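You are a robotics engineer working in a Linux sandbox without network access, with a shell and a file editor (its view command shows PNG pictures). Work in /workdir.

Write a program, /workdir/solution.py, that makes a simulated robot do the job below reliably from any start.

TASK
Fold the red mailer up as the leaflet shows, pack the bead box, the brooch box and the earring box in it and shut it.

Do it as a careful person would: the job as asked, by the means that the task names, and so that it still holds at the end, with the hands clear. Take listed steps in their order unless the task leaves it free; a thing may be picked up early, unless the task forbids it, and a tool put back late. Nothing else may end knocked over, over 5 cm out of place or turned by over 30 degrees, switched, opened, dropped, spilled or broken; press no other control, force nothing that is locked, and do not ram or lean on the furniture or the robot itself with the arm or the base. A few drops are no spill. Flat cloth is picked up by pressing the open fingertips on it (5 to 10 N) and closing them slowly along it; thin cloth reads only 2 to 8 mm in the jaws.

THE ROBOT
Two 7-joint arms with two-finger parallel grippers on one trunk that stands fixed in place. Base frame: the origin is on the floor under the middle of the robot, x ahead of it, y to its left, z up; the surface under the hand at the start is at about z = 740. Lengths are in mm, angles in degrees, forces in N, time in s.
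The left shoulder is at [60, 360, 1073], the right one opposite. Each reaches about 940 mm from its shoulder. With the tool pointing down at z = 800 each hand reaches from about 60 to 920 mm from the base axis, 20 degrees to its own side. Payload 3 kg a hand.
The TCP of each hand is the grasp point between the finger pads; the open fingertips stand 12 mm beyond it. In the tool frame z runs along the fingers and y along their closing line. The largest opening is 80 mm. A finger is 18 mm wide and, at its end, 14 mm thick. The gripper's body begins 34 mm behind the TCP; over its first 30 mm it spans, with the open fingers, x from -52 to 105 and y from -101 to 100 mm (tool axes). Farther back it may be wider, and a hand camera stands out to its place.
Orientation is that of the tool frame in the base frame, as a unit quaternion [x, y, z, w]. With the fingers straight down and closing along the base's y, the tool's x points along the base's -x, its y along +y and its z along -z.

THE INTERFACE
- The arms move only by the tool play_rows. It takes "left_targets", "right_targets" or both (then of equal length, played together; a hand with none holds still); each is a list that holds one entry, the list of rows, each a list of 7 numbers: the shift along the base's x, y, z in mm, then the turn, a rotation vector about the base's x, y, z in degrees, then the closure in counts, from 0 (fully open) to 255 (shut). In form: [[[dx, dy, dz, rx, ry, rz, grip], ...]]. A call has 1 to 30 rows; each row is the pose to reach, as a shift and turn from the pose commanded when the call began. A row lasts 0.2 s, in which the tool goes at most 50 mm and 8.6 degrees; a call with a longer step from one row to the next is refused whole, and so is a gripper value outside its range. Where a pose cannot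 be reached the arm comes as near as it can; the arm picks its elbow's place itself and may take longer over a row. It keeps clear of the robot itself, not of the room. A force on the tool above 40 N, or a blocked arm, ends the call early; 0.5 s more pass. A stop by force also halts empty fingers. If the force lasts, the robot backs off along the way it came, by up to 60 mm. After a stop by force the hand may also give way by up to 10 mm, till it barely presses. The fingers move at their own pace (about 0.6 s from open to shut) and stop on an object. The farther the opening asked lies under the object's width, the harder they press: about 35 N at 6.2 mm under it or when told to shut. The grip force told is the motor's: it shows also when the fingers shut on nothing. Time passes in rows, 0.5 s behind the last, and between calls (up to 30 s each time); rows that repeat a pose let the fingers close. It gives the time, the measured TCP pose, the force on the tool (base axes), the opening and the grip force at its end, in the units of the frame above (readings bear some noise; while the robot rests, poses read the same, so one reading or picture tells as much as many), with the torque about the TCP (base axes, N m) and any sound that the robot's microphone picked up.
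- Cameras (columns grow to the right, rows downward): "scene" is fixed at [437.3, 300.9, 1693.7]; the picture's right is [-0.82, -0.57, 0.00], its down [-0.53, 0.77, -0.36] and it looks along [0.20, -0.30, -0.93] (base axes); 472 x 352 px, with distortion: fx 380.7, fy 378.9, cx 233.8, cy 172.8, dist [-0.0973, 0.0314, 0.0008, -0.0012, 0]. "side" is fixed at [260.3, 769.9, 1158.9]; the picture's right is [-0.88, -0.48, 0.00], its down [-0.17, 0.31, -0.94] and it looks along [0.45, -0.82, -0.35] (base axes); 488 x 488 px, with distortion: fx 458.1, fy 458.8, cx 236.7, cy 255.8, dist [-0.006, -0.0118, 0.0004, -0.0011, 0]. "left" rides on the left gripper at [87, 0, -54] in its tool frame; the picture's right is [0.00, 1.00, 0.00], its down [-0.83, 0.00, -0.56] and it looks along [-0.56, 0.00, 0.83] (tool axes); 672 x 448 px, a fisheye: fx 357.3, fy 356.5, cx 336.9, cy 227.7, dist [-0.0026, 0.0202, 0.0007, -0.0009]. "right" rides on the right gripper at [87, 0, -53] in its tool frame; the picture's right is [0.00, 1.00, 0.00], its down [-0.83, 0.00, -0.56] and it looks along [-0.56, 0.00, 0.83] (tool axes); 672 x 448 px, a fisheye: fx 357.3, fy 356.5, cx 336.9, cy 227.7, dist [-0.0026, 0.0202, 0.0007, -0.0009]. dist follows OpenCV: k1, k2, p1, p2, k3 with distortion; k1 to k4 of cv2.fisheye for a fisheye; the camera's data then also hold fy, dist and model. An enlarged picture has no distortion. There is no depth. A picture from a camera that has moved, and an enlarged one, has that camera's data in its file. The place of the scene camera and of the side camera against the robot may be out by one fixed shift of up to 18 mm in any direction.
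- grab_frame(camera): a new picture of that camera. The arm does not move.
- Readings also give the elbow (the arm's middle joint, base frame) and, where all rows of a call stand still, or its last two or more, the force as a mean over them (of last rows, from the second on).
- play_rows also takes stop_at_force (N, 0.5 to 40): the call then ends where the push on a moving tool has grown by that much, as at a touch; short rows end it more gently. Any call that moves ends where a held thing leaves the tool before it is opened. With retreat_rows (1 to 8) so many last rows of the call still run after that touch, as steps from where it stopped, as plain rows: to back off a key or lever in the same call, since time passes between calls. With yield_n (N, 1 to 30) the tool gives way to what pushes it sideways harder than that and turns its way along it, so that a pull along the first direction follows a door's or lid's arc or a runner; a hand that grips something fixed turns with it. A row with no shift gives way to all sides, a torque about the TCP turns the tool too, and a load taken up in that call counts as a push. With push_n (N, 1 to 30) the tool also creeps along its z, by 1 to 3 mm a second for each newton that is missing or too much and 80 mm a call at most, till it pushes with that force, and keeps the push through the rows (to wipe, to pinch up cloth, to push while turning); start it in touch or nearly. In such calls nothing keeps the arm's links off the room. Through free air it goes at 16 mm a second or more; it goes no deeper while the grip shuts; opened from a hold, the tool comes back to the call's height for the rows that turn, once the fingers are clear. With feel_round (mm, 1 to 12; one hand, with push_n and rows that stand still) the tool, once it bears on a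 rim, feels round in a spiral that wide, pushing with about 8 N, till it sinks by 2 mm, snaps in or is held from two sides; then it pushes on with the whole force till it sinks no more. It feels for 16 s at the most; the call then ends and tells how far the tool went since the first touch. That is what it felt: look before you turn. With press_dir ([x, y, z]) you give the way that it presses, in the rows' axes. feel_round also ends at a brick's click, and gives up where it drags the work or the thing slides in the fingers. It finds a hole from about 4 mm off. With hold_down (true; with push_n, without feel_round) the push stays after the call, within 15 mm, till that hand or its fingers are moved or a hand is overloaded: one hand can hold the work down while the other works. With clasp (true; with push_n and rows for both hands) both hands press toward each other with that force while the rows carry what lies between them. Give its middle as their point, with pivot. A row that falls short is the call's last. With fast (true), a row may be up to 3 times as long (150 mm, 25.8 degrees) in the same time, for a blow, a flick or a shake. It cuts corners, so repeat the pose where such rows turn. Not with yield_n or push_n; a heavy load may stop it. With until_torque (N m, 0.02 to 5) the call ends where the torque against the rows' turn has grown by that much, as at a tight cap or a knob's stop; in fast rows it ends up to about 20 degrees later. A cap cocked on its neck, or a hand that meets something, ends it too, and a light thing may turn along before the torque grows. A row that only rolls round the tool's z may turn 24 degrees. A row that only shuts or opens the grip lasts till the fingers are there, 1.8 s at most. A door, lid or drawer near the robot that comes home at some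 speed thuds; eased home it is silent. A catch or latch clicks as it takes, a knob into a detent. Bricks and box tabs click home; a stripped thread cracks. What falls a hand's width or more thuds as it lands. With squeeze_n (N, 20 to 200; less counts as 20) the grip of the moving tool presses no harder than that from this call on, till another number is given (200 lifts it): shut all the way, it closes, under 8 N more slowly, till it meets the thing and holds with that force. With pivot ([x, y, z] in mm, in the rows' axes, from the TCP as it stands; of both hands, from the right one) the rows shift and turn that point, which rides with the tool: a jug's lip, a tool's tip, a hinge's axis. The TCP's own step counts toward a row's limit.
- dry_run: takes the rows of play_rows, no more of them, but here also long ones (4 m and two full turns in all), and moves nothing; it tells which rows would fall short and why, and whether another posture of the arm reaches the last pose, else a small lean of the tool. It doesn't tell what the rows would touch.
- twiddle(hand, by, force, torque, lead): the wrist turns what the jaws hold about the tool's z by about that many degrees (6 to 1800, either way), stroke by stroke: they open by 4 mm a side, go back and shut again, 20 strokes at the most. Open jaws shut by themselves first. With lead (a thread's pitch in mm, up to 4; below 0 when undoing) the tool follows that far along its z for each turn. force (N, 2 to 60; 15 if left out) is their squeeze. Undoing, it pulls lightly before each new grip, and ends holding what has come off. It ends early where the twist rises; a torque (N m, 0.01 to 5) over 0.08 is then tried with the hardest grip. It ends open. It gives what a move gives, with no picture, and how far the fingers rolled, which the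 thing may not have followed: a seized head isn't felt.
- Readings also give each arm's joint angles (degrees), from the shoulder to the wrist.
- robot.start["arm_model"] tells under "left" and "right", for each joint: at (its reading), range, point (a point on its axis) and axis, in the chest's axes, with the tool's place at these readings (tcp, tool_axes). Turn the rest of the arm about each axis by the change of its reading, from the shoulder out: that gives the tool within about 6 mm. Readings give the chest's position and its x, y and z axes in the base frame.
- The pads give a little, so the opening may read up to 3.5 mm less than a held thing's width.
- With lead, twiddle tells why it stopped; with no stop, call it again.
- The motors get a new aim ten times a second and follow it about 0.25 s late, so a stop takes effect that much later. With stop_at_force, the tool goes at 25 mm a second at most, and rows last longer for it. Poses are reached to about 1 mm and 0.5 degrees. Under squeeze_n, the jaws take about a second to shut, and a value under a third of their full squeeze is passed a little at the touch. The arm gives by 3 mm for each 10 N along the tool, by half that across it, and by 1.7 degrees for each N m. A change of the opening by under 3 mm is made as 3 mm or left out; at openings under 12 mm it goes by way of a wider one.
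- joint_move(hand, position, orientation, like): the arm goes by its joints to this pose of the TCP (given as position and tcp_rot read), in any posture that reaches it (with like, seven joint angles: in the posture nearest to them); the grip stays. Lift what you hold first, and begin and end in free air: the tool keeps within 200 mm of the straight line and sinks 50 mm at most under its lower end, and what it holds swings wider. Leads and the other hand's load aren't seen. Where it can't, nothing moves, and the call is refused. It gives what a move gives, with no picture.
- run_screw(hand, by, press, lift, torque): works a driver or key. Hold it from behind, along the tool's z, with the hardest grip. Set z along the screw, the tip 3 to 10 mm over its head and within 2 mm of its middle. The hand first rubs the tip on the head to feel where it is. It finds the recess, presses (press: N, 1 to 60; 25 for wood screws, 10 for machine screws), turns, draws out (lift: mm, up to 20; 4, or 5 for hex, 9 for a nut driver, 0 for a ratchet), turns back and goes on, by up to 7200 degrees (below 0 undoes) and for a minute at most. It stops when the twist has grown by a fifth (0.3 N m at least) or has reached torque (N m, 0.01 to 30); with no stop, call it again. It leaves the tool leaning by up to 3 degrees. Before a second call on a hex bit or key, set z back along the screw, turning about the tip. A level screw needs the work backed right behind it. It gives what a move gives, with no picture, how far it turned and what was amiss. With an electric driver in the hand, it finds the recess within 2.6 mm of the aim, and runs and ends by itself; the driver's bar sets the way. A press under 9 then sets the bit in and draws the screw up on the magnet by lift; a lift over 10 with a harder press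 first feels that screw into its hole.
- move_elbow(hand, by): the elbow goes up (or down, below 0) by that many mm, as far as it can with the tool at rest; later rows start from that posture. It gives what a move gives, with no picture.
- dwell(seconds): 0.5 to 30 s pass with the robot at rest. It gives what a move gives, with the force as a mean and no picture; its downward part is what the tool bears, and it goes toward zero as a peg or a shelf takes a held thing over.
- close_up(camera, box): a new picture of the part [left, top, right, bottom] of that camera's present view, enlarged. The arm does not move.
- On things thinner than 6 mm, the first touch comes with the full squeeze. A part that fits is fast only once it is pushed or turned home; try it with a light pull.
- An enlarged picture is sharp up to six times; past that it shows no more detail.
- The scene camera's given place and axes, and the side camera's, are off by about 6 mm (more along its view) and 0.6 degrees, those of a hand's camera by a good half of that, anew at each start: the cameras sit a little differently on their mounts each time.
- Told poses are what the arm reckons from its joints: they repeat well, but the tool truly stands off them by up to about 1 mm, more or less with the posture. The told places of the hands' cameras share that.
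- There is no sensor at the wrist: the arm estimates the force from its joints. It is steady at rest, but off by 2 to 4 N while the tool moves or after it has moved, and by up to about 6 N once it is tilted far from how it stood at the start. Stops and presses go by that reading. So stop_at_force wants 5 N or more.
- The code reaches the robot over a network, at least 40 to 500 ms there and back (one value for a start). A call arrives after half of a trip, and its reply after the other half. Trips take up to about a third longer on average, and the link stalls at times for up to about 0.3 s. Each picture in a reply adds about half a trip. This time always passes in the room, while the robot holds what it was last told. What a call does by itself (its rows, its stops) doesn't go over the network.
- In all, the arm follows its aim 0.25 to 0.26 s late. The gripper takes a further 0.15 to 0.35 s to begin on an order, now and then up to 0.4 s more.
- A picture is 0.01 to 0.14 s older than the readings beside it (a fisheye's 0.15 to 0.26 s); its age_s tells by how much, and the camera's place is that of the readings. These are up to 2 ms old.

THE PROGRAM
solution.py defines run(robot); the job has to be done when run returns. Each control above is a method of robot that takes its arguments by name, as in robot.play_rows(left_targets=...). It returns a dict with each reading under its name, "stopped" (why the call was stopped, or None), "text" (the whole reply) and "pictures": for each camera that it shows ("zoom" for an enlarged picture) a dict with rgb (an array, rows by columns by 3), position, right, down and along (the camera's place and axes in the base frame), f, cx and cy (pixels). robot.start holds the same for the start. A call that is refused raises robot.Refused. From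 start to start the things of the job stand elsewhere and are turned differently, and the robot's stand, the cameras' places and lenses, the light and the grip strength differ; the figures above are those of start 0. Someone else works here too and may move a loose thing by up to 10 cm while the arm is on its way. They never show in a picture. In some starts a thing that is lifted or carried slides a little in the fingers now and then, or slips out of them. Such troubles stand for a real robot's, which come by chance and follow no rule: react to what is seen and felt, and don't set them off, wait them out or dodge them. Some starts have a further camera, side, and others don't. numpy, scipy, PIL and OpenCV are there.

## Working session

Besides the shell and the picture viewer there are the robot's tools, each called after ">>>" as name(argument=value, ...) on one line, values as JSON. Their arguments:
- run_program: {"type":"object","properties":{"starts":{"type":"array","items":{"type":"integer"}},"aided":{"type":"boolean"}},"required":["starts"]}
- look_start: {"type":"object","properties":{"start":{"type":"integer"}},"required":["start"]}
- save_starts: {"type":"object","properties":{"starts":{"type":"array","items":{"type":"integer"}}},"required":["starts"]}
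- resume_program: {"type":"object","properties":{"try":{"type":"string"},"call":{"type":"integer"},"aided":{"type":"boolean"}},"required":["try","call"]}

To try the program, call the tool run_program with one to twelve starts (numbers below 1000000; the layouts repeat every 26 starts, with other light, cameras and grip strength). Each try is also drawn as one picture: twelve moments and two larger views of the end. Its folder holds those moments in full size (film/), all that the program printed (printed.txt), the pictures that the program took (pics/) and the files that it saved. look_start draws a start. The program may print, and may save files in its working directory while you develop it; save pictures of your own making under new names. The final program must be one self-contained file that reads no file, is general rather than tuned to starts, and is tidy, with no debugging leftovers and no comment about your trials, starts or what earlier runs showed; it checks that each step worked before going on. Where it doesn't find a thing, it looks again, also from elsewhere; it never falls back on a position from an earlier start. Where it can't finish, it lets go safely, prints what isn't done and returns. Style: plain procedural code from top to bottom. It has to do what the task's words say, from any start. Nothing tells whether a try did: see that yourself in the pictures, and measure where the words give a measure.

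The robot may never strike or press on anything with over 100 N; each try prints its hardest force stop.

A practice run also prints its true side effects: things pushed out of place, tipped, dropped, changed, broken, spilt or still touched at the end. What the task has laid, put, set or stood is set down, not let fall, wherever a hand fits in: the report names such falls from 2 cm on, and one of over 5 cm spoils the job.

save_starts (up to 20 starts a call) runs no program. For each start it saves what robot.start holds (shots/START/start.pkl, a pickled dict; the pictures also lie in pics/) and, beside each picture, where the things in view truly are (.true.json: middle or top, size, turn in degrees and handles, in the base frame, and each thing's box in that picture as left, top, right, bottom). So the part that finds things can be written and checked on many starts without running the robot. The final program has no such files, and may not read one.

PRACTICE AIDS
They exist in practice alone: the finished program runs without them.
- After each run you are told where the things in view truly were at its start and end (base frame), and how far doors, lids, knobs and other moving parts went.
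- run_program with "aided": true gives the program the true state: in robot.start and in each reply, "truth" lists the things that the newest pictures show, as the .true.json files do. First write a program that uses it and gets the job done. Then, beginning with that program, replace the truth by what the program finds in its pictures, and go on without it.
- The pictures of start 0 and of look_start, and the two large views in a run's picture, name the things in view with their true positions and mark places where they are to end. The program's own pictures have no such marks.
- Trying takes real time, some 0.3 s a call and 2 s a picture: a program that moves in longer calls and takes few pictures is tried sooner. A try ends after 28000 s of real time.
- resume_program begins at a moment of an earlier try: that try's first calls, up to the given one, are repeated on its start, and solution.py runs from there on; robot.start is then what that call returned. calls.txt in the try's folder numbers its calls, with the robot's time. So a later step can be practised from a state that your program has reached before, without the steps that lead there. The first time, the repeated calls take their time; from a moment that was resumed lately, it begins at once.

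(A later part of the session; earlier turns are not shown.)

```bash
cd /workdir; wc -l src/*.py; cat src/p2.py
```

```text
  426 src/p1.py
  171 src/p2.py
  203 src/p3.py
  745 src/p4.py
 1545 total


# ---------------------------------------------------------------- the boxes

def box_frame(box):
    return vec(box['x'], box['y'], box['z']), turn(H, box['yaw'])


def box_silhouette(box, eye):
    """Points on the edges of the box that bound it as seen from the eye, and their directions, in its frame."""
    centre, axes = box_frame(box)
    half = vec(*BOX_SIZE[box['name']], BOX_HEIGHT) / 2
    eye = (eye - centre) @ axes
    points, directions = [], []
    for along in range(3):
        for signs in ((1, 1), (1, -1), (-1, 1), (-1, -1)):
            middle = np.insert(vec(*signs), along, 0)
            if (middle * eye > half).sum() == 1:
                steps = np.arange(3 - half[along], half[along] - 2, 3)
                points += [middle * half + np.eye(3)[along] * step for step in steps]
                directions += [np.eye(3)[along]] * len(steps)
    return np.array(points), np.array(directions)


def fit_box(view, box):
    """Fit a box of its known size to the picture. Its quality is the share of its outline that was found."""
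    eye = camera_pose(view, known)[0]
    pixels_a_mm = view['f'] / np.linalg.norm(box_frame(box)[0] - eye)
    level = view['coolness' if box['name'] == 'earring box' else 'darkness']
    print_width = np.ones((2 * int(0.8 + pixels_a_mm) + 1,) * 2)
    level, belongs = (cv2.morphologyEx(image, cv2.MORPH_CLOSE, print_width) for image in (level, view['foreign']))
    for reach in (10, 6, 3):
        centre, axes = box_frame(box)
        points, directions = box_silhouette(box, eye)
        pixels = project(view, known, centre + points @ axes.T)
        normals = unit(project(view, known, centre + (points + directions) @ axes.T) - pixels)[:, ::-1] * [1, -1]
        normals *= np.sign((normals * (pixels - project(view, known, centre))).sum(1, keepdims=True))
        offsets, found = find_edges(level, belongs, pixels, normals, 0.5 + reach * pixels_a_mm)
        found &= in_sight(view, pixels)
        pixels = pixels + normals * offsets[:, None]

        def misses(trial):
            centre, axes = box_frame(trial)
            miss = ((project(view, known, centre + points @ axes.T) - pixels) * normals).sum(1)
            return miss[found] / (0.3 * reach * pixels_a_mm)

        box = adjust(box, {'x': 10, 'y': 10, 'yaw': 15}, misses)
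    return {**box, 'quality': (np.abs(misses(box)) < 2.5).sum() / len(points)}


def name_by_colour(view, place):
    top = place + np.array([[(u, v, BOX_HEIGHT / 2) for u in range(-10, 11, 2) for v in range(-10, 11, 2)]])
    pixels = project(view, known, top)
    red, green, _ = np.median(pick_up_pixels(view['colour'], pixels)[0], axis=0)
    if green > 1.25 * red + 5:
        return 'bead box'
    return 'earring box' if np.median(pick_up_pixels(view['darkness'], pixels)) < 0.2 else 'brooch box'


def find_boxes(view):
    """The boxes that the picture shows outside the mailer, by name."""
    foreign, seen = from_above(view, 'foreign', BOX_HEIGHT)
    patches = cv2.morphologyEx(np.uint8((foreign > 0) & seen), cv2.MORPH_CLOSE, np.ones((3, 3)))
    patches = cv2.morphologyEx(patches, cv2.MORPH_OPEN, np.ones((3, 3)))
    boxes = {}
    for contour in cv2.findContours(patches, cv2.RETR_LIST, cv2.CHAIN_APPROX_SIMPLE)[0]:
        (column, row), sides, angle = cv2.minAreaRect(contour)
        place = vec(MAP_X[0, 0] + row * CELL, MAP_Y[0, 0] + column * CELL, known['z'] + BOX_HEIGHT / 2 + 5)
        if min(sides) * CELL < 25 or max(sides) * CELL > 90 or cv2.contourArea(contour, oriented=True) > 0:
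            continue
        name = name_by_colour(view, place)
        turns = (0, 45) if name == 'brooch box' else (0, 45, 90, 135)
        fits = [fit_box(view, dict(zip('xyz', place), name=name, yaw=extra - angle)) for extra in turns]
        box = max(fits, key=lambda fit: fit['quality'])
        if box['quality'] > boxes.get(name, {'quality': 0.68})['quality']:
            boxes[name] = box
    return boxes


# ---------------------------------------------------------------- where to work

def spare_reach(side, position, z):
    """How much farther the arm could stretch with the TCP at this position and the tool along z."""
    wrist = position - 207 * z - vec(60, -360 * side, 1073)
    along = (wrist * z).sum(-1)
    return 719 - np.hypot(along, np.sqrt((wrist ** 2).sum(-1) - along ** 2) - 88)


def gaps_to(mask):
    """For each cell of the map the distance to the nearest cell of the mask; negative within it."""
    outside, inside = (cv2.distanceTransform(np.uint8(cells), cv2.DIST_L2, 5) for cells in (~mask, mask))
    return CELL * (outside - inside)


def placed(places, points):
    """Points of the mailer's frame in the room, for each place given as x, y and yaw."""
    x, y, yaw = places.T[..., None]
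    u, v, h = np.array(points, float).T
    return np.dstack([x + cos(yaw) * u - sin(yaw) * v, y + sin(yaw) * u + cos(yaw) * v, 0 * x + known['z'] + h])


def intrusion(gaps, places, points, margin):
    return np.maximum(margin - pick_up_pixels(gaps, to_cells(placed(places, points))).min(1), 0)


def under_blank():
    cells = np.zeros(MAP_X.shape, np.uint8)
    for panel in PANELS.values():
        cv2.fillConvexPoly(cells, np.int32(to_cells(np.array([in_room(vec(u, v, 0)) for u, v in panel[3]]))), 1)
    return cells > 0


def map_table(views):
    """Maps of the distance to the nearest thing in the way, to the nearest place off the table and to the cloth."""
    free, floor, blue = np.zeros((3, *MAP_X.shape), bool)
    for view in views:
        darkness, seen = from_above(view, 'darkness')
        coolness, redness = (from_above(view, key)[0] for key in ('coolness', 'redness'))
        free |= seen & np.where(redness > RED, under_blank(), (darkness < 0.35) & (coolness < -0.02))
        floor |= seen & (darkness > 0.45) & (coolness < 0.12)
        blue |= seen & (coolness > 0.18) & (darkness < 0.6)
    free = cv2.morphologyEx(np.uint8(free), cv2.MORPH_CLOSE, np.ones((5, 5))) > 0
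    things, cloth = (cv2.morphologyEx(np.uint8(cells & ~free), cv2.MORPH_OPEN, np.ones((5, 5)))
                     for cells in (~floor | blue, blue))
    centres = [tuple(np.int32(to_cells(box_frame(box)[0])).tolist()) for box in boxes.values()]
    for one in centres:
        for other in centres:
            cv2.line(things, one, other, 1, int(TRAY_WIDTH / CELL))
            cv2.line(cloth, one, other, 0, int(TRAY_WIDTH / CELL))
    known.update({'to things': gaps_to(things > 0), 'to edge': gaps_to(~free), 'to cloth': gaps_to(cloth > 0)})


def spot_on_cloth():
    """If the buffing cloth laps over the flat blank: a point well on the cloth, at that place. Otherwise None."""
    lapping = (gaps_to(under_blank()) < 4) & (known['to cloth'] < 0)
    if known['back'] > 20 or prying_side() == RIGHT or not lapping.any():
        return None
    cost = np.hypot(MAP_X - MAP_X[lapping].mean(), MAP_Y - MAP_Y[lapping].mean())
    cost += 3 * np.maximum(20 + known['to cloth'], 0)
    return vec(MAP_X.flat[cost.argmin()], MAP_Y.flat[cost.argmin()], known['z'])


def choose_workplace():
    """The place and turn of the mailer where both arms reach it, the table bears it and nothing is in the way."""
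    to_things, to_edge = known['to things'], known['to edge']
    hands = [(side * u, v, 0) for side in NAME for u, v in ((245, -70), (245, -20), (245, 30), (200, 80))]
    bearing = [(-90, -55, 0), (90, -55, 0), (-190, 0, 0), (190, 0, 0), (70, 160, 0)]
    places = vec(*[(x, y, yaw) for x in range(525, 640, 5) for y in range(-280, -60, 5) for yaw in (-92, -95, -98)])
    cost = 0.03 * np.linalg.norm(places[:, :2] - (565, -185), axis=1) + 0.1 * np.abs(places[:, 2] + 95)
    cost += intrusion(to_things, places, BLANK, 15) + 0.03 * intrusion(to_things, places, BLANK, 70)
    cost += intrusion(to_things, places, hands, 10)
    cost += 0.7 * intrusion(to_edge, places, bearing, 20) + 0.1 * intrusion(to_edge, places, bearing, 50)
    for side, tip, behind in FARTHEST:
        tip, behind = placed(places, [tip, behind]).transpose(1, 0, 2)
        cost += 2 * np.maximum(12 - spare_reach(side, tip - 12 * unit(tip - behind), unit(tip - behind)), 0)
    return places[cost.argmin()]


def choose_route():
    """Places of the mailer on a way to the workplace that leads round the things and well clear of the cloth."""
    start, goal = vec(known['x'], known['y'], known['yaw']), known['workplace']
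    start[2] = goal[2] + wrapped(start[2] - goal[2])
    shares, caught = np.linspace(0, 1, 9)[1:, None], spot_on_cloth() is not None
    routes = []
    for bend in [vec(x, y, 0) for x in range(-120, 61, 20) for y in range(-60, 121, 20)]:
        for first_part in (0, 0.5):
            by = start + (goal - start) * first_part + bend
            route = np.vstack([start + (by - start) * shares, by + (goal - by) * shares])
            cost = intrusion(known['to things'], route, BLANK, 15).mean() + 0.02 * np.linalg.norm(bend) - first_part
            routes.append((cost + caught * 0.15 * intrusion(known['to cloth'], by[None], BLANK, 70)[0], route))
    return min(routes, key=lambda entry: entry[0])[1]
```

```bash
cd /workdir; cat src/p1.py
```

```text
"""Fold the red mailer, pack the three jewellery boxes in it and shut it.

Lengths are in mm, angles in degrees, forces in N. The mailer has a frame of its own: the origin lies on
the table under the middle of the base panel, u runs to the right along the long side, v toward the lid
and h upward. A side is +1 (right) or -1 (left); each hand works on its own side of the mailer.
A hand's pose is a position, a rotation matrix and the opening of the jaws (None leaves it as it is).
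"""
import re

import cv2
import numpy as np
from scipy.optimize import least_squares
from scipy.spatial.transform import Rotation

LEFT, RIGHT = -1, 1
NAME = {LEFT: 'left', RIGHT: 'right'}
U, V, H = np.eye(3)

CARD = 2.7          # thickness of the card
HALF_DEPTH = 51.5   # from the middle of the base to the creases of the front and back walls
HALF_WIDTH = 88.3   # the same for the side walls
WALL = 63.0         # from the foot of a wall to its top
RIM = 65.7          # top of the folded side walls
HINGE = 64.4        # height of the lid's crease on the upright back wall
LID = 99.4          # from that crease to the tuck's
CARRY_ANGLE = 70    # of the front wall while the mailer is carried by it
TABLE = 740.0       # the table's height, till a finger has felt it
RED = 0.19          # the least redness of the card in a picture
BOX_HEIGHT = 16.0
BOX_SIZE = {'bead box': (55.0, 36.0), 'earring box': (50.0, 40.0), 'brooch box': (46.0, 46.0)}
BOX_PLACE = {'bead box': LEFT, 'brooch box': RIGHT, 'earring box': 0}
TRAY_WIDTH = 125    # of the board under the boxes, which has the table's colour

POSE_DOUBTS = {'x': 10, 'y': 10, 'yaw': 3}
CAMERA_MOUNT = (87, 0, -54)
ROLL_MIDDLE = {LEFT: -80, RIGHT: 70}
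STAND_BY = {LEFT: (470, 330, 1070), RIGHT: (400, -560, 1050)}
CALIBRATION_VIEWS = {LEFT: ((-20, 35), (-70, 35)), RIGHT: ((-40, 20), (15, 35), (80, 25))}  # heading and tilt

# Balls that fill a hand and its wrist: x, y and z in the tool's frame, and the radius.
HAND_BALLS = ([(0, y, -68, 42) for y in (-75, -38, 0, 38, 75)] + [(88, 0, -64, 28), (-40, 0, -62, 28)]
              + [(0, 0, z, 58) for z in (-130, -180, -230, -280)])

# The hands' farthest poses in the work: the side, the fingertips and a point on the tool's axis behind them.
FARTHEST = ((LEFT, (-35, 43, 141), (-66, 65, 234)), (LEFT, (-44, -4, 100), (-18, -4, 197)),
            (LEFT, (-120, 95, 128), (-219, 95, 138)), (RIGHT, (15, 245, 172), (32, 238, 270)))

robot = None
known = {}      # what the pictures have told: the mailer's pose, its creases' angles, the cameras' errors
boxes = {}      # name: where that box was last seen
aim = {}        # side: the pose and opening last commanded
latest = {}     # the robot's newest readings, and which hand moved last
sounds = []     # the clicks heard lately


class Trouble(Exception):
    """A step did not go as planned."""


# ---------------------------------------------------------------- geometry

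def vec(*values):
    return np.array(values, float)


def unit(v):
    return np.asarray(v, float) / np.linalg.norm(v, axis=-1, keepdims=True)


def sin(a):
    return np.sin(np.radians(a))


def cos(a):
    return np.cos(np.radians(a))


def turn(axis, a):
    return cv2.Rodrigues(np.radians(a) * np.asarray(axis, float))[0]


def wrapped(a, period=360):
    return (a + period / 2) % period - period / 2


def tool_axes(z, x):
    z = unit(z)
    x = unit(x - z * (x @ z))
    return np.column_stack([x, np.cross(z, x), z])


DOWN = tool_axes(-H, -U)


def mailer_frame():
    return vec(known['x'], known['y'], known['z']), turn(H, known['yaw'])


def in_room(point):
    origin, axes = mailer_frame()
    return origin + axes @ point


def in_mailer(point):
    origin, axes = mailer_frame()
    return (point - origin) @ axes


# ---------------------------------------------------------------- the mailer's panels

def rectangle(u0, u1, v0, v1):
    return [(u0, v0), (u1, v0), (u1, v1), (u0, v1)]


def describe_panels():
    """For each panel of the flat blank: its parent, a point and the axis of its crease, and its outline."""
    tuck = [(72.7, 214), (72.7, 249.5), (69.3, 261), (61.5, 269.2), (50, 272.2)]
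    ear = [(85, 55.2), (128, 55.2), (132.5, 59), (132.5, 97), (106.5, 111.3), (85, 112.6)]
    wing = [(77, 117.5), (92.5, 121), (106.4, 129.6), (118.7, 142.4), (131, 160), (131.3, 189.3), (77, 208.8)]
    panels = {
        'base': (None, None, None, rectangle(-HALF_WIDTH, HALF_WIDTH, -HALF_DEPTH, HALF_DEPTH)),
        'front': ('base', -HALF_DEPTH * V, -U, rectangle(-85, 85, -114.5, -HALF_DEPTH)),
        'back': ('base', HALF_DEPTH * V, U, rectangle(-85, 85, HALF_DEPTH, 114.6)),
        'lid': ('back', 114.6 * V, U, rectangle(-77, 77, 114.6, 214)),
        'tuck': ('lid', 214 * V, U, tuck + [(-u, v) for u, v in tuck[::-1]]),
    }
    for side, name in NAME.items():
        for part, parent, outline in (
                ('front ear', 'front', [(u, -v) for u, v in ear]),
                ('back ear', 'back', ear),
                ('wall', 'base', rectangle(HALF_WIDTH, 151.3, -53, 53)),
                ('wall top', f'{name} wall', rectangle(151.3, 158.2, -48.8, 48.8)),
                ('inner wall', f'{name} wall top', [(158.2, -48.8), (219.4, -45.9), (219.4, 45.9), (158.2, 48.8)]),
                ('wing', 'lid', wing)):
            panels[f'{name} {part}'] = (parent, side * outline[0][0] * U, -side * V,
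                                        [(side * u, v) for u, v in outline])
    return panels


def sample_outline(corners, spacing):
    """Points along a convex outline, and the outward normal at each."""
    corners = np.array([(u, v, 0) for u, v in corners], float)
    points, normals = [], []
    for a, b in zip(corners, np.roll(corners, -1, 0)):
        normal = unit(np.cross(b - a, H))
        count = max(1, int(np.linalg.norm(b - a) / spacing))
        points += [a + (b - a) * (k + 1) / (count + 1) for k in range(count)]
        normals += [normal * np.sign(normal @ (a - corners.mean(0)))] * count
    return np.array(points), np.array(normals)


def on_crease(name, points):
    """Which points of a panel's outline lie on a crease; the others lie on a cut edge."""
    lines = [panel[1:3] for other, panel in PANELS.items() if other != 'base' and name in (other, panel[0])]
    return np.any([np.abs((points - point) @ np.cross(axis, H)) < 0.1 for point, axis in lines], axis=0)


PANELS = describe_panels()
CREASES = [name for name in PANELS if name != 'base']
OUTLINES = {name: sample_outline(panel[3], 4) for name, panel in PANELS.items()}
BLANK = np.vstack([points[::4] for points, _ in OUTLINES.values()])
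RINGS = {name: np.array([(*(a + (b - a) * share), 0) for a, b in zip(vec(*panel[3]), np.roll(panel[3], -1, 0))
                         for share in (0, 0.25, 0.5, 0.75)]) for name, panel in PANELS.items()}
BORDERS = {name: sample_outline(panel[3], 1000) for name, panel in PANELS.items()}


def panel_poses(state):
    """Where each panel stands in the room, as an offset and a rotation of the flat blank."""
    poses = {'base': (vec(state['x'], state['y'], state['z'] + CARD / 2), turn(H, state['yaw']))}
    for name in CREASES:
        parent, point, axis, _ = PANELS[name]
        offset, axes = poses[parent]
        fold = turn(axis, state[name])
        poses[name] = (offset + axes @ (point - fold @ point), axes @ fold)
    return poses


def first_hit(poses, eye, points):
    """How far along each ray from the eye to a point the first panel lies; 1 is at the point itself."""
    nearest = np.full(len(points), np.inf)
    for name, (offset, axes) in poses.items():
        start, rays = (eye - offset) @ axes, (points - eye) @ axes
        share = (np.sign(start[2]) * CARD / 2 - start[2]) / (rays[:, 2] + 1e-9)
        on_border, normals = BORDERS[name]
        inside = ((start + share[:, None] * rays) @ normals.T <= (on_border * normals).sum(1)).all(1)
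        nearest = np.where(inside & (share > 0), np.minimum(nearest, share), nearest)
    return nearest


# ---------------------------------------------------------------- pictures

def mount_keys(side):
    return [f'{NAME[side]} camera {k}' for k in range(6)]


def make_view(side, picture, other_hand):
    """A hand camera's picture with the colour measures that the searches use, and where the hands hide it.

    Darkness and coolness are told against the wood; foreign is positive where neither wood nor card shows."""
    rgb = cv2.GaussianBlur(np.asarray(picture['rgb'], np.float32), (0, 0), 0.6)
    red, green, blue = cv2.split(rgb)
    view = dict(picture, side=side, colour=rgb)
    view['axes'] = np.column_stack([picture['right'], picture['down'], picture['along']])
    view['redness'] = (red - green) / (red + green + 12)
    view['red level'] = red - 1.15 * green
    warmth = (red - blue) / (red + green + blue + 30)
    wood = (view['redness'] < 0.13) & (green > 70) & (warmth > 0.04)
    view['darkness'] = 1 - red / np.float32(np.median(np.append(red[wood], 150)))
    view['coolness'] = np.float32(np.percentile(np.append(warmth[wood], 0.12), 75)) - 0.065 - warmth
    view['foreign'] = np.maximum(view['coolness'], np.minimum(view['darkness'] - 0.55, RED - view['redness']))
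    height, width = red.shape
    row, column = np.indices(red.shape)
    fingers = (row > 0.69 * height) & (np.abs(column - view['cx']) > 0.14 * width)
    view['clear'] = np.uint8((column > 4) & (column < width - 5) & (row > 4) & (row < 0.92 * height) & ~fingers)
    position, axes, gap = other_hand
    for *place, radius in HAND_BALLS + [(0, way * (gap / 2 + 9), z, 15) for way in (-1, 1) for z in (3, -20)]:
        centre = position + axes @ place
        distance = np.linalg.norm(centre - view['position'])
        if (centre - view['position']) @ view['along'] > 0.3 * distance:
            pixel = np.int32(project(view, known, centre)).tolist()
            cv2.circle(view['clear'], pixel, int(view['f'] * radius / distance), 0, -1)
    return view


def camera_pose(view, state):
    error = np.array([state[key] for key in mount_keys(view['side'])])
    return view['position'] + view['axes'] @ error[:3], view['axes'] @ turn(error[3:], 1)


def project(view, state, points):
    eye, axes = camera_pose(view, state)
    seen = (points - eye) @ axes
    radius = np.hypot(seen[..., 0], seen[..., 1]) + 1e-9
    angle = np.arctan2(radius, seen[..., 2])
    bent = angle * (1 + sum(k * angle ** (2 * n + 2) for n, k in enumerate(view['dist'])))
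    return seen[..., :2] * (bent / radius)[..., None] * [view['f'], view['fy']] + [view['cx'], view['cy']]


def pick_up_pixels(image, pixels):
    pixels = pixels.astype(np.float32)
    return cv2.remap(image, pixels[..., 0], pixels[..., 1], cv2.INTER_LINEAR, borderMode=cv2.BORDER_REPLICATE)


def in_sight(view, pixels):
    return pick_up_pixels(view['clear'], pixels.reshape(-1, *pixels.shape[-2:])).reshape(pixels.shape[:-1]) > 0


def find_edges(level, belongs, pixels, normals, reach):
    """Search along each normal for the fall in level where the picture belongs stops being positive.

    Gives the offsets in pixels and which searches found such a place."""
    if not len(pixels):
        return np.zeros(0), np.zeros(0, bool)
    offsets = np.arange(-reach - 3, reach + 3.1, 0.5)
    line = pixels[:, None] + normals[:, None] * offsets[:, None]
    profile, inside = pick_up_pixels(level, line), pick_up_pixels(belongs, line) > 0
    step = np.roll(profile, 2, 1) - np.roll(profile, -2, 1)
    likely = np.roll(inside, 4, 1) & ~(np.roll(inside, -2, 1) & np.roll(inside, -4, 1))
    likely &= (step >= np.roll(step, 1, 1)) & (step >= np.roll(step, -1, 1)) & (np.abs(offsets) <= reach)
    score = np.maximum(step, 0) * likely * np.exp(-(offsets / reach) ** 2)
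    best, rows = score.argmax(1), np.arange(len(pixels))
    before, peak, after = (step[rows, best + k] for k in (-1, 0, 1))
    fraction = (after - before) / (2 * np.maximum(2 * peak - before - after, 1e-6))
    return offsets[best] + 0.5 * fraction, score[rows, best] > 0


def outline_in_view(name, pose, eye):
    """A panel's outline as it shows from the eye: its points on the blank and in the room, the way outward
    across the line of sight, and the width that the card's brown core shows at each."""
    offset, axes = pose
    flat, outward = OUTLINES[name]
    rays = unit(flat - (eye - offset) @ axes)
    across = unit(np.cross(np.cross(H, outward), rays))
    across *= np.sign((across * outward).sum(1, keepdims=True))
    rounded = on_crease(name, flat)
    face = flat - H * np.sign(rays[:, 2:]) * CARD / 2
    flat = np.where(rounded[:, None], flat + across * CARD / 2, face)
    core = -CARD * (outward * rays).sum(1) * ~rounded
    notch = (name == 'front') & (np.abs(flat[:, 0]) < 14) & ~rounded
    use = (np.abs(rays[:, 2]) > 0.1) & ~notch
    columns = (np.full(len(flat), name), flat, offset + flat @ axes.T, offset + (face - outward) @ axes.T,
               across @ axes.T, np.cross(H, outward) @ axes.T, core)
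    return [column[use] for column in columns]


def mailer_edges(view, state, reach, names=PANELS):
    """Match the panels' outlines with the borders of red in the picture.

    Gives, for every outline point that ought to show: its panel, its place on the blank, the pixel found
    for it, the outline's normal in the picture and whether the search found anything."""
    poses = panel_poses(state)
    eye = camera_pose(view, state)[0]
    parts = [outline_in_view(name, poses[name], eye) for name in names]
    panel, flat, points, inner, across, along, core = (np.concatenate(column) for column in zip(*parts))
    distance = np.linalg.norm(points - eye, axis=1)
    across = across * distance[:, None] / view['f']
    pixels = project(view, state, points)
    normals = unit(project(view, state, points + along) - pixels)[:, ::-1] * [1, -1]
    normals *= np.sign((normals * (project(view, state, points + across) - pixels)).sum(1, keepdims=True))
    unhidden = first_hit(poses, eye, inner) > 1 - 1.5 / distance
    skyline = np.all([np.isinf(first_hit(poses, eye, points + k * across)) for k in (2.5, 6)], axis=0)
    use = unhidden & (skyline | (core > 2 * distance / view['f'])) & in_sight(view, pixels)
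    offsets, found = find_edges(view['red level'], view['redness'] - RED, pixels[use], normals[use], reach)
    return panel[use], flat[use], pixels[use] + normals[use] * offsets[:, None], normals[use], found


def adjust(state, doubts, misses):
    """Change the entries named in doubts, each within about its doubt, till the misses in pixels are least."""
    keys = list(doubts)
    start, scale = np.array([state[key] for key in keys]), np.array([doubts[key] for key in keys])

    def changed(step):
        return {**state, **dict(zip(keys, start + step * scale))}

    def residuals(step):
        miss = misses(changed(step))
        return np.concatenate([np.sign(miss) * np.sqrt(np.log1p(miss ** 2)), step])

    return changed(least_squares(residuals, np.zeros(len(keys)), method='lm', max_nfev=12 * len(keys)).x)


def fit_mailer(views, state, doubts, reaches):
    """Fit the model to the pictures, searching ever nearer. Gives the state and the share of edges found."""
    for reach in reaches:
        matches = [mailer_edges(view, state, reach) for view in views]
        share = np.concatenate([match[4] for match in matches] + [np.zeros(20)]).mean()
        matches = [[column[match[4]] for column in match[:4]] for match in matches]
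        members = [{name: match[0] == name for name in set(match[0])} for match in matches]

        def misses(trial):
            poses, result = panel_poses(trial), []
            for view, (_, flat, pixels, normals), member in zip(views, matches, members):
                points = np.empty_like(flat)
                for name, rows in member.items():
                    points[rows] = poses[name][0] + flat[rows] @ poses[name][1].T
                result.append(((project(view, trial, points) - pixels) * normals).sum(1))
            return np.concatenate(result) / max(0.7, reach / 4)

        state = adjust(state, doubts, misses)
    return state, share


def red_covered(views, state):
    """How much more red than other colours the model's silhouette covers, in square centimetres."""
    poses, total = panel_poses(state), 0
    points = [poses[name][0] + ring @ poses[name][1].T for name, ring in RINGS.items()]
    for view in views:
        if 'evidence' not in view:
            view['evidence'] = np.float32(view['clear'] * np.where(view['redness'] > RED, 1, -0.7))
        silhouette = np.zeros_like(view['clear'])
        pixels = np.int32(8 * project(view, state, np.vstack(points)))
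        for ring in np.split(pixels, np.cumsum([len(ring) for ring in points])[:-1]):
            cv2.fillPoly(silhouette, [ring], 1, shift=3)
        total += cv2.mean(view['evidence'], silhouette)[0] * cv2.countNonZero(silhouette)
    return total / 100


def best_cover(views, state, changes):
    """Of the state and its changes, the one whose silhouette covers the red best; creases change unwillingly."""
    def merit(trial):
        return red_covered(views, trial) - 0.015 * sum(abs(trial[name] - known[name]) for name in CREASES)

    return max([state] + [{**state, **change} for change in changes], key=merit)


def match_silhouette(views, state, creases):
    """Move the model, and try these creases over their whole range, till it covers the red in the pictures."""
    for step in (16, 8, 4):
        for name in creases:
            angles = np.arange(0, 110, 8) if step > 4 else state[name] + vec(-6, -3, 3, 6)
            state = best_cover(views, state, [{name: angle} for angle in angles])
        sizes = {'x': step, 'y': step, 'yaw': step / 3, 'back': step / 4 * (state['back'] > 20)}
        for _ in range(12):
            before = state
            state = best_cover(views, state, [{key: state[key] + way * sizes[key]} for key in sizes for way in (-1, 1)])
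            if state is before:
                break
    return state


def read_mailer(views, creases):
    """The mailer's place and angles by the pictures, and the share of its outline that agrees with them."""
    shifts = range(-120, 121, 40)
    moved = best_cover(views, known, [{'x': known['x'] + x, 'y': known['y'] + y} for x in shifts for y in shifts])
    state = match_silhouette(views, known, creases)
    if moved is not known:
        state = best_cover(views, state, [match_silhouette(views, moved, creases)])
    loose = [name for name in CREASES if state[name] > 20 and not name.endswith(('top', 'inner wall'))]
    return fit_mailer(views, state, {**POSE_DOUBTS, 'lid': 1, **dict.fromkeys([*loose, *creases], 3)}, (8, 4, 3))


# ---------------------------------------------------------------- the table seen from above

CELL = 3.0
MAP_X, MAP_Y = np.meshgrid(np.arange(250, 1150, CELL), np.arange(-750, 600, CELL), indexing='ij')


def from_above(view, key, height=0):
    """One measure of the picture laid out on the table's plane, and where it was seen."""
    pixels = project(view, known, np.dstack([MAP_X, MAP_Y, np.full_like(MAP_X, known['z'] + height)]))
    return pick_up_pixels(view[key], pixels), in_sight(view, pixels)


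def to_cells(points):
    """Room points as OpenCV's (column, row) on the map."""
    return np.stack([points[..., 1] - MAP_Y[0, 0], points[..., 0] - MAP_X[0, 0]], -1) / CELL


def search_blank(views):
    """The place and turn where the flat blank's shape best covers the red on the table, and how well."""
    evidence = np.zeros(MAP_X.shape, np.float32)
    for view in views:
        redness, seen = from_above(view, 'redness')
        evidence += seen * np.where(redness > RED, 1, -1)
    evidence = cv2.copyMakeBorder(np.sign(evidence), 100, 100, 100, 100, cv2.BORDER_CONSTANT)
    results = []
    for yaw in range(-180, 180, 3):
        shape = np.zeros((201, 201), np.float32)
        for panel in PANELS.values():
            corners = np.array(panel[3]) @ turn(H, yaw)[:2, :2].T
            cv2.fillConvexPoly(shape, np.int32(np.round(corners[:, ::-1] / CELL + 100)), 1)
        shape = 2 * shape - cv2.dilate(shape, np.ones((15, 15)))
        _, best, _, (column, row) = cv2.minMaxLoc(cv2.matchTemplate(evidence, shape, cv2.TM_CCORR))
        results.append((best / np.abs(shape).sum(), MAP_X[row, column], MAP_Y[row, column], yaw))
    quality, x, y, yaw = max(results)
    return {'x': x, 'y': y, 'yaw': yaw}, quality
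```

```bash
cd /workdir; cat src/p3.py; cat dev/b3.py; cat dev/vu.py
```

```text
# ---------------------------------------------------------------- moving

def measured(side):
    return vec(*latest[f'{NAME[side]}_position']), Rotation.from_quat(latest[f'{NAME[side]}_tcp_rot']).as_matrix()


def opening(side):
    return latest[f'{NAME[side]}_grip_width']


def force(side):
    """The force on that hand, in the mailer's axes."""
    return vec(*latest[f'{NAME[side]}_ft_force']) @ mailer_frame()[1]


def wait(seconds):
    latest.update(robot.dwell(seconds=seconds))


def require(condition, complaint):
    if not condition:
        raise Trouble(complaint)


def lean_and_roll(side, axes):
    """An orientation as a lean (a rotation vector) after a roll about the vertical that this wrist can make."""
    across = np.cross(-H, axes[:, 2])
    lean = across / (np.linalg.norm(across) + 1e-9) * np.degrees(np.arccos(np.clip(-axes[2, 2], -1, 1)))
    x = turn(lean, -1) @ axes[:, 0]
    return lean, ROLL_MIDDLE[side] + wrapped(np.degrees(np.arctan2(-x[1], -x[0])) - ROLL_MIDDLE[side])


def rows_through(side, poses, step, swing):
    """Poses at most a step and a swing apart that lead from the hand's aim through the given ones."""
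    rows = [aim[side]]
    for position, axes, width in poses:
        start = np.hstack([rows[-1][0], *lean_and_roll(side, rows[-1][1]), rows[-1][2]])
        change = np.hstack([position, *lean_and_roll(side, axes), start[7] if width is None else width]) - start
        length = max(np.linalg.norm(change[:3]) / step, (np.linalg.norm(change[3:6]) + abs(change[6])) / swing)
        count = max(1, int(np.ceil(length - 1e-6)))
        for row in start + change * np.arange(1, count + 1)[:, None] / count:
            rows.append((row[:3], turn(row[3:6], 1) @ turn(H, row[6]) @ DOWN, row[7]))
    return rows[1:]


def as_targets(side, rows):
    position, axes, _ = aim[side]
    targets = [[*(row[0] - position), *Rotation.from_matrix(row[1] @ axes.T).as_rotvec(degrees=True),
                round(255 * (1 - np.clip(row[2], 0, 80) / 80))] for row in rows]
    return {f'{NAME[side]}_targets': [np.array(targets).tolist()]}


def move(side, *poses, step=44, swing=8.4, touch=None, firm=False, loaded=False, rough=False):
    """Take a hand through the poses. With touch it stops at that force; the result tells whether it did.

    A firm move may end at the robot's own force limit. A loaded hand must keep what it holds. A rough move
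    may fall short of a pose that is out of reach."""
    rows, hitches = rows_through(side, poses, step, swing), 0
    latest['busy hand'] = side
    while rows:
        batch, rows = rows[:30], rows[30:]
        latest.update(robot.play_rows(**as_targets(side, batch), **({'stop_at_force': touch} if touch else {})))
        aim[side] = batch[-1]
        sounds.extend(re.findall(r'click', latest['text']))
        if not latest['stopped'] and 'out of reach' not in latest['text']:
            continue
        number = re.search(r'row (\d+)', latest['text'])
        last = min(int(number[1]), len(batch)) - 1 if number else 0
        aim[side] = (*measured(side), batch[last][2])
        hitches += 1
        if not latest['stopped']:
            near = np.linalg.norm(aim[side][0] - batch[last][0]) < 15
            require(rough or near and hitches < 5, 'a pose is out of reach')
            rest = (batch[last + 1:] + rows)[2 * rough * hitches:] or (batch[last + 1:] + rows)[-1:]
            rows = rows_through(side, rest, step, swing) if hitches < 5 else []
        elif 'left the tool' in latest['text']:
            require(not loaded and hitches < 5, 'the hand lost what it held')
            rows = rows_through(side, batch[last:] + rows, step, swing)
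        else:
            require(touch or firm, f'the {NAME[side]} hand met something')
            return True
    return False


def jaws(side, width):
    move(side, (*aim[side][:2], width))


def shifted(pose, offset):
    """A pose moved by an offset that is given in the mailer's axes."""
    return (pose[0] + mailer_frame()[1] @ offset, *pose[1:])


def pivoted(pose, point, axis, angle):
    """A pose turned about a line that is given in the mailer's frame."""
    centre, fold = in_room(point), turn(mailer_frame()[1] @ axis, angle)
    return centre + fold @ (pose[0] - centre), fold @ pose[1], pose[2]


def travel(side, goal, *further, high=150, **options):
    """Rise to that height over the table at least, cross over, come down on the goal and go on from there."""
    def raised(pose):
        return (vec(*pose[0][:2], max(pose[0][2], known['z'] + high)), *pose[1:])

    move(side, raised(aim[side]), raised(goal), goal, *further, **options)


def tips(point, z, x, width=None, finger=None, face=0):
    """The pose that brings the middle between the fingertips to a point; all in the mailer's frame.

    With finger, a direction, the finger on that side comes there instead, face mm out from its pad."""
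    axes, offset = tool_axes(z, x), vec(0, 0, 12)
    if finger is not None:
        offset[1] = np.sign(axes[:, 1] @ finger) * (width / 2 + face)
    return in_room(point - axes @ offset), mailer_frame()[1] @ axes, width


def from_side(side, pitch, heading=0):
    """The tool's z and x for a hand that comes from that side, pitched down, with its camera on top."""
    inward = turn(H, heading) @ (-side * U)
    return inward * cos(pitch) - H * sin(pitch), inward * sin(pitch) + H * cos(pitch)


def from_top(toward_u=0, toward_v=0):
    """The tool's z and x for a hand that comes from above and leans so, with its camera to the front."""
    return -vec(np.tan(np.radians(toward_u)), np.tan(np.radians(toward_v)), 1), -V


def park(side, high=200):
    travel(side, tips(vec(side * 260, -20, 200), *from_top()), high=high, rough=True)
    aim[side] = (*measured(side), aim[side][2])


def lift_off(side, offset):
    """Take the load off a hand that presses down, and move it away by that offset."""
    pose = (*measured(side), None)
    move(side, shifted(pose, 4 * H), step=3)
    move(side, shifted(pose, offset))


def back_off():
    """Let go with the busy hand and then with the holding one; draw each back the way it points, and up."""
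    for side in (latest['busy hand'], -latest['busy hand']):
        position, axes = measured(side)
        if position[2] < known['z'] + 240:
            move(side, (position + 2 * H, axes, None), step=4, rough=True)
            jaws(side, min(80, max(opening(side) + 8, 30)))
            move(side, (position - 60 * axes[:, 2] + 8 * H, axes, None), step=12, rough=True)
        travel(side, (vec(*STAND_BY[side]), DOWN, None), high=260, rough=True)


# ---------------------------------------------------------------- looking

def eye_pose(side, target, heading, distance, tilt):
    """A pose from which the hand's camera sees the target along that heading, tilted from the vertical."""
    for tilt in range(tilt, 66, 5):
        axes = turn(H, heading) @ turn(V, 24 - tilt) @ DOWN
        position = target - distance * turn(H, heading) @ vec(sin(tilt), 0, -cos(tilt)) - axes @ CAMERA_MOUNT
        if spare_reach(side, position, axes[:, 2]) > 15:
            break
    return position, axes, 80


def photograph(side, pose, high=150):
    travel(side, pose, pose, pose, high=high, rough=True)
    aim[side] = (*measured(side), 80)
    return make_view(side, robot.grab_frame(camera=NAME[side])['pictures'][NAME[side]], aim[-side])


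def view_mailer(side):
    """Photograph the mailer from that side's front corner; the higher it stands, the flatter the view."""
    risen = np.clip(known['back'] / 75, 0, 1)
    target = in_room(vec(side * 30, 15 * risen, 10 + 55 * risen))
    return photograph(side, eye_pose(side, target, side * 42, 355, int(40 + 12 * risen)), high=200 + 60 * risen)


def look(side, *creases, slack=30):
    """See with one hand where the mailer stands, and at what angles these creases are."""
    before = mailer_frame()[0]
    state, share = read_mailer([view_mailer(side)], creases)
    require(share > 0.6, 'the mailer does not look as it should')
    known.update(state)
    require(np.linalg.norm(mailer_frame()[0] - before) < slack, 'the mailer has moved')


def look_afresh():
    """See with both hands where the mailer stands, taking none of its angles for granted."""
    creases = ['front', 'back', 'lid', 'tuck']
    for name in NAME.values():
        ears = [f'{name} front ear', f'{name} back ear'] if known[f'{name} wall'] < 30 else []
        creases += [f'{name} wall', f'{name} wing', *ears]
    for _ in range(2):
        views, before = [], mailer_frame()[0]
        for side in NAME:
            views.append(view_mailer(side))
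            move(side, (vec(*STAND_BY[side]), DOWN, None), rough=True)
        state, share = read_mailer(views, creases)
        require(share > 0.5, 'the mailer is not in sight')
        known.update(state)
        if np.linalg.norm(mailer_frame()[0] - before) < 40:
            break
from vu import *
import itertools
def test(f,hs=(5,0)):
    v=ld(f); T=v['T']; o=f[-28:]
    for n in BOX_SIZE:
        if n not in T or np.abs(in_mailer(vec(*T[n]['centre']))[:2]).max()<95: continue
        o+=f" | {n[:2]} z{T[n]['centre'][2]-known['z']-8:.0f}"
        for h in hs:
            b=fit_box(v,dict(name=n,x=T[n]['centre'][0],y=T[n]['centre'][1],z=known['z']+8+h,yaw=T[n]['yaw'])); o+=f" {b['quality']:.2f}({np.hypot(b['x']-T[n]['centre'][0],b['y']-T[n]['centre'][1]):.1f})"
    print(o,[(k[:2],round(b['quality'],2)) for k,b in find_boxes(v).items()])
for f in sorted(glob.glob('/workdir/runs/032_start76/v*_boxes.pkl')+glob.glob('/workdir/runs/030_start[35]*/v*_boxes.pkl')): test(f,(8,5,2.5,0))
import pickle,glob,sys,time,numpy as np,cv2
g={}; exec(''.join(open(f).read() for f in sorted(glob.glob('/workdir/src/p*.py'))),g); globals().update(g)
def ld(f):
    d=pickle.load(open(f,'rb')); known.clear(); known.update(d['known']); v=make_view(d['side'],d['pic'],d['aim'][-d['side']]); v['true']={**d['known'],**d['truth']}; v['known']=d['known']; v['creases']=d.get('creases',()); v['f_']=f; v['aim']=d['aim']; v['T']=d['T']; return v
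def draw(v,state,reach=3,z=1,crop=True):
    im=cv2.resize(np.ascontiguousarray(v['rgb'][...,::-1]),None,fx=z,fy=z,interpolation=cv2.INTER_CUBIC); panel,flat,px,n,found=mailer_edges(v,state,reach); P=panel_poses(state)
    for a,f,ok in zip(panel,flat,found):
        q=(project(v,state,P[a][0]+P[a][1]@f)+0.5)*z-0.5; cv2.circle(im,tuple(np.round(q).astype(int)),1,(0,255,0) if ok else (255,0,0),-1)
    if crop: im=im[int(30*z):int(400*z),int(100*z):int(570*z)].copy()
    cv2.putText(im,v['f_'].split('/')[-1][:5],(4,14),0,0.5,(0,255,255)); return im
def sheet(I,per=2,f='/workdir/v/a.png'):
    I=I+[I[0]*0]*(-len(I)%per); cv2.imwrite(f,np.vstack([np.hstack(I[i:i+per]) for i in range(0,len(I),per)]))
```

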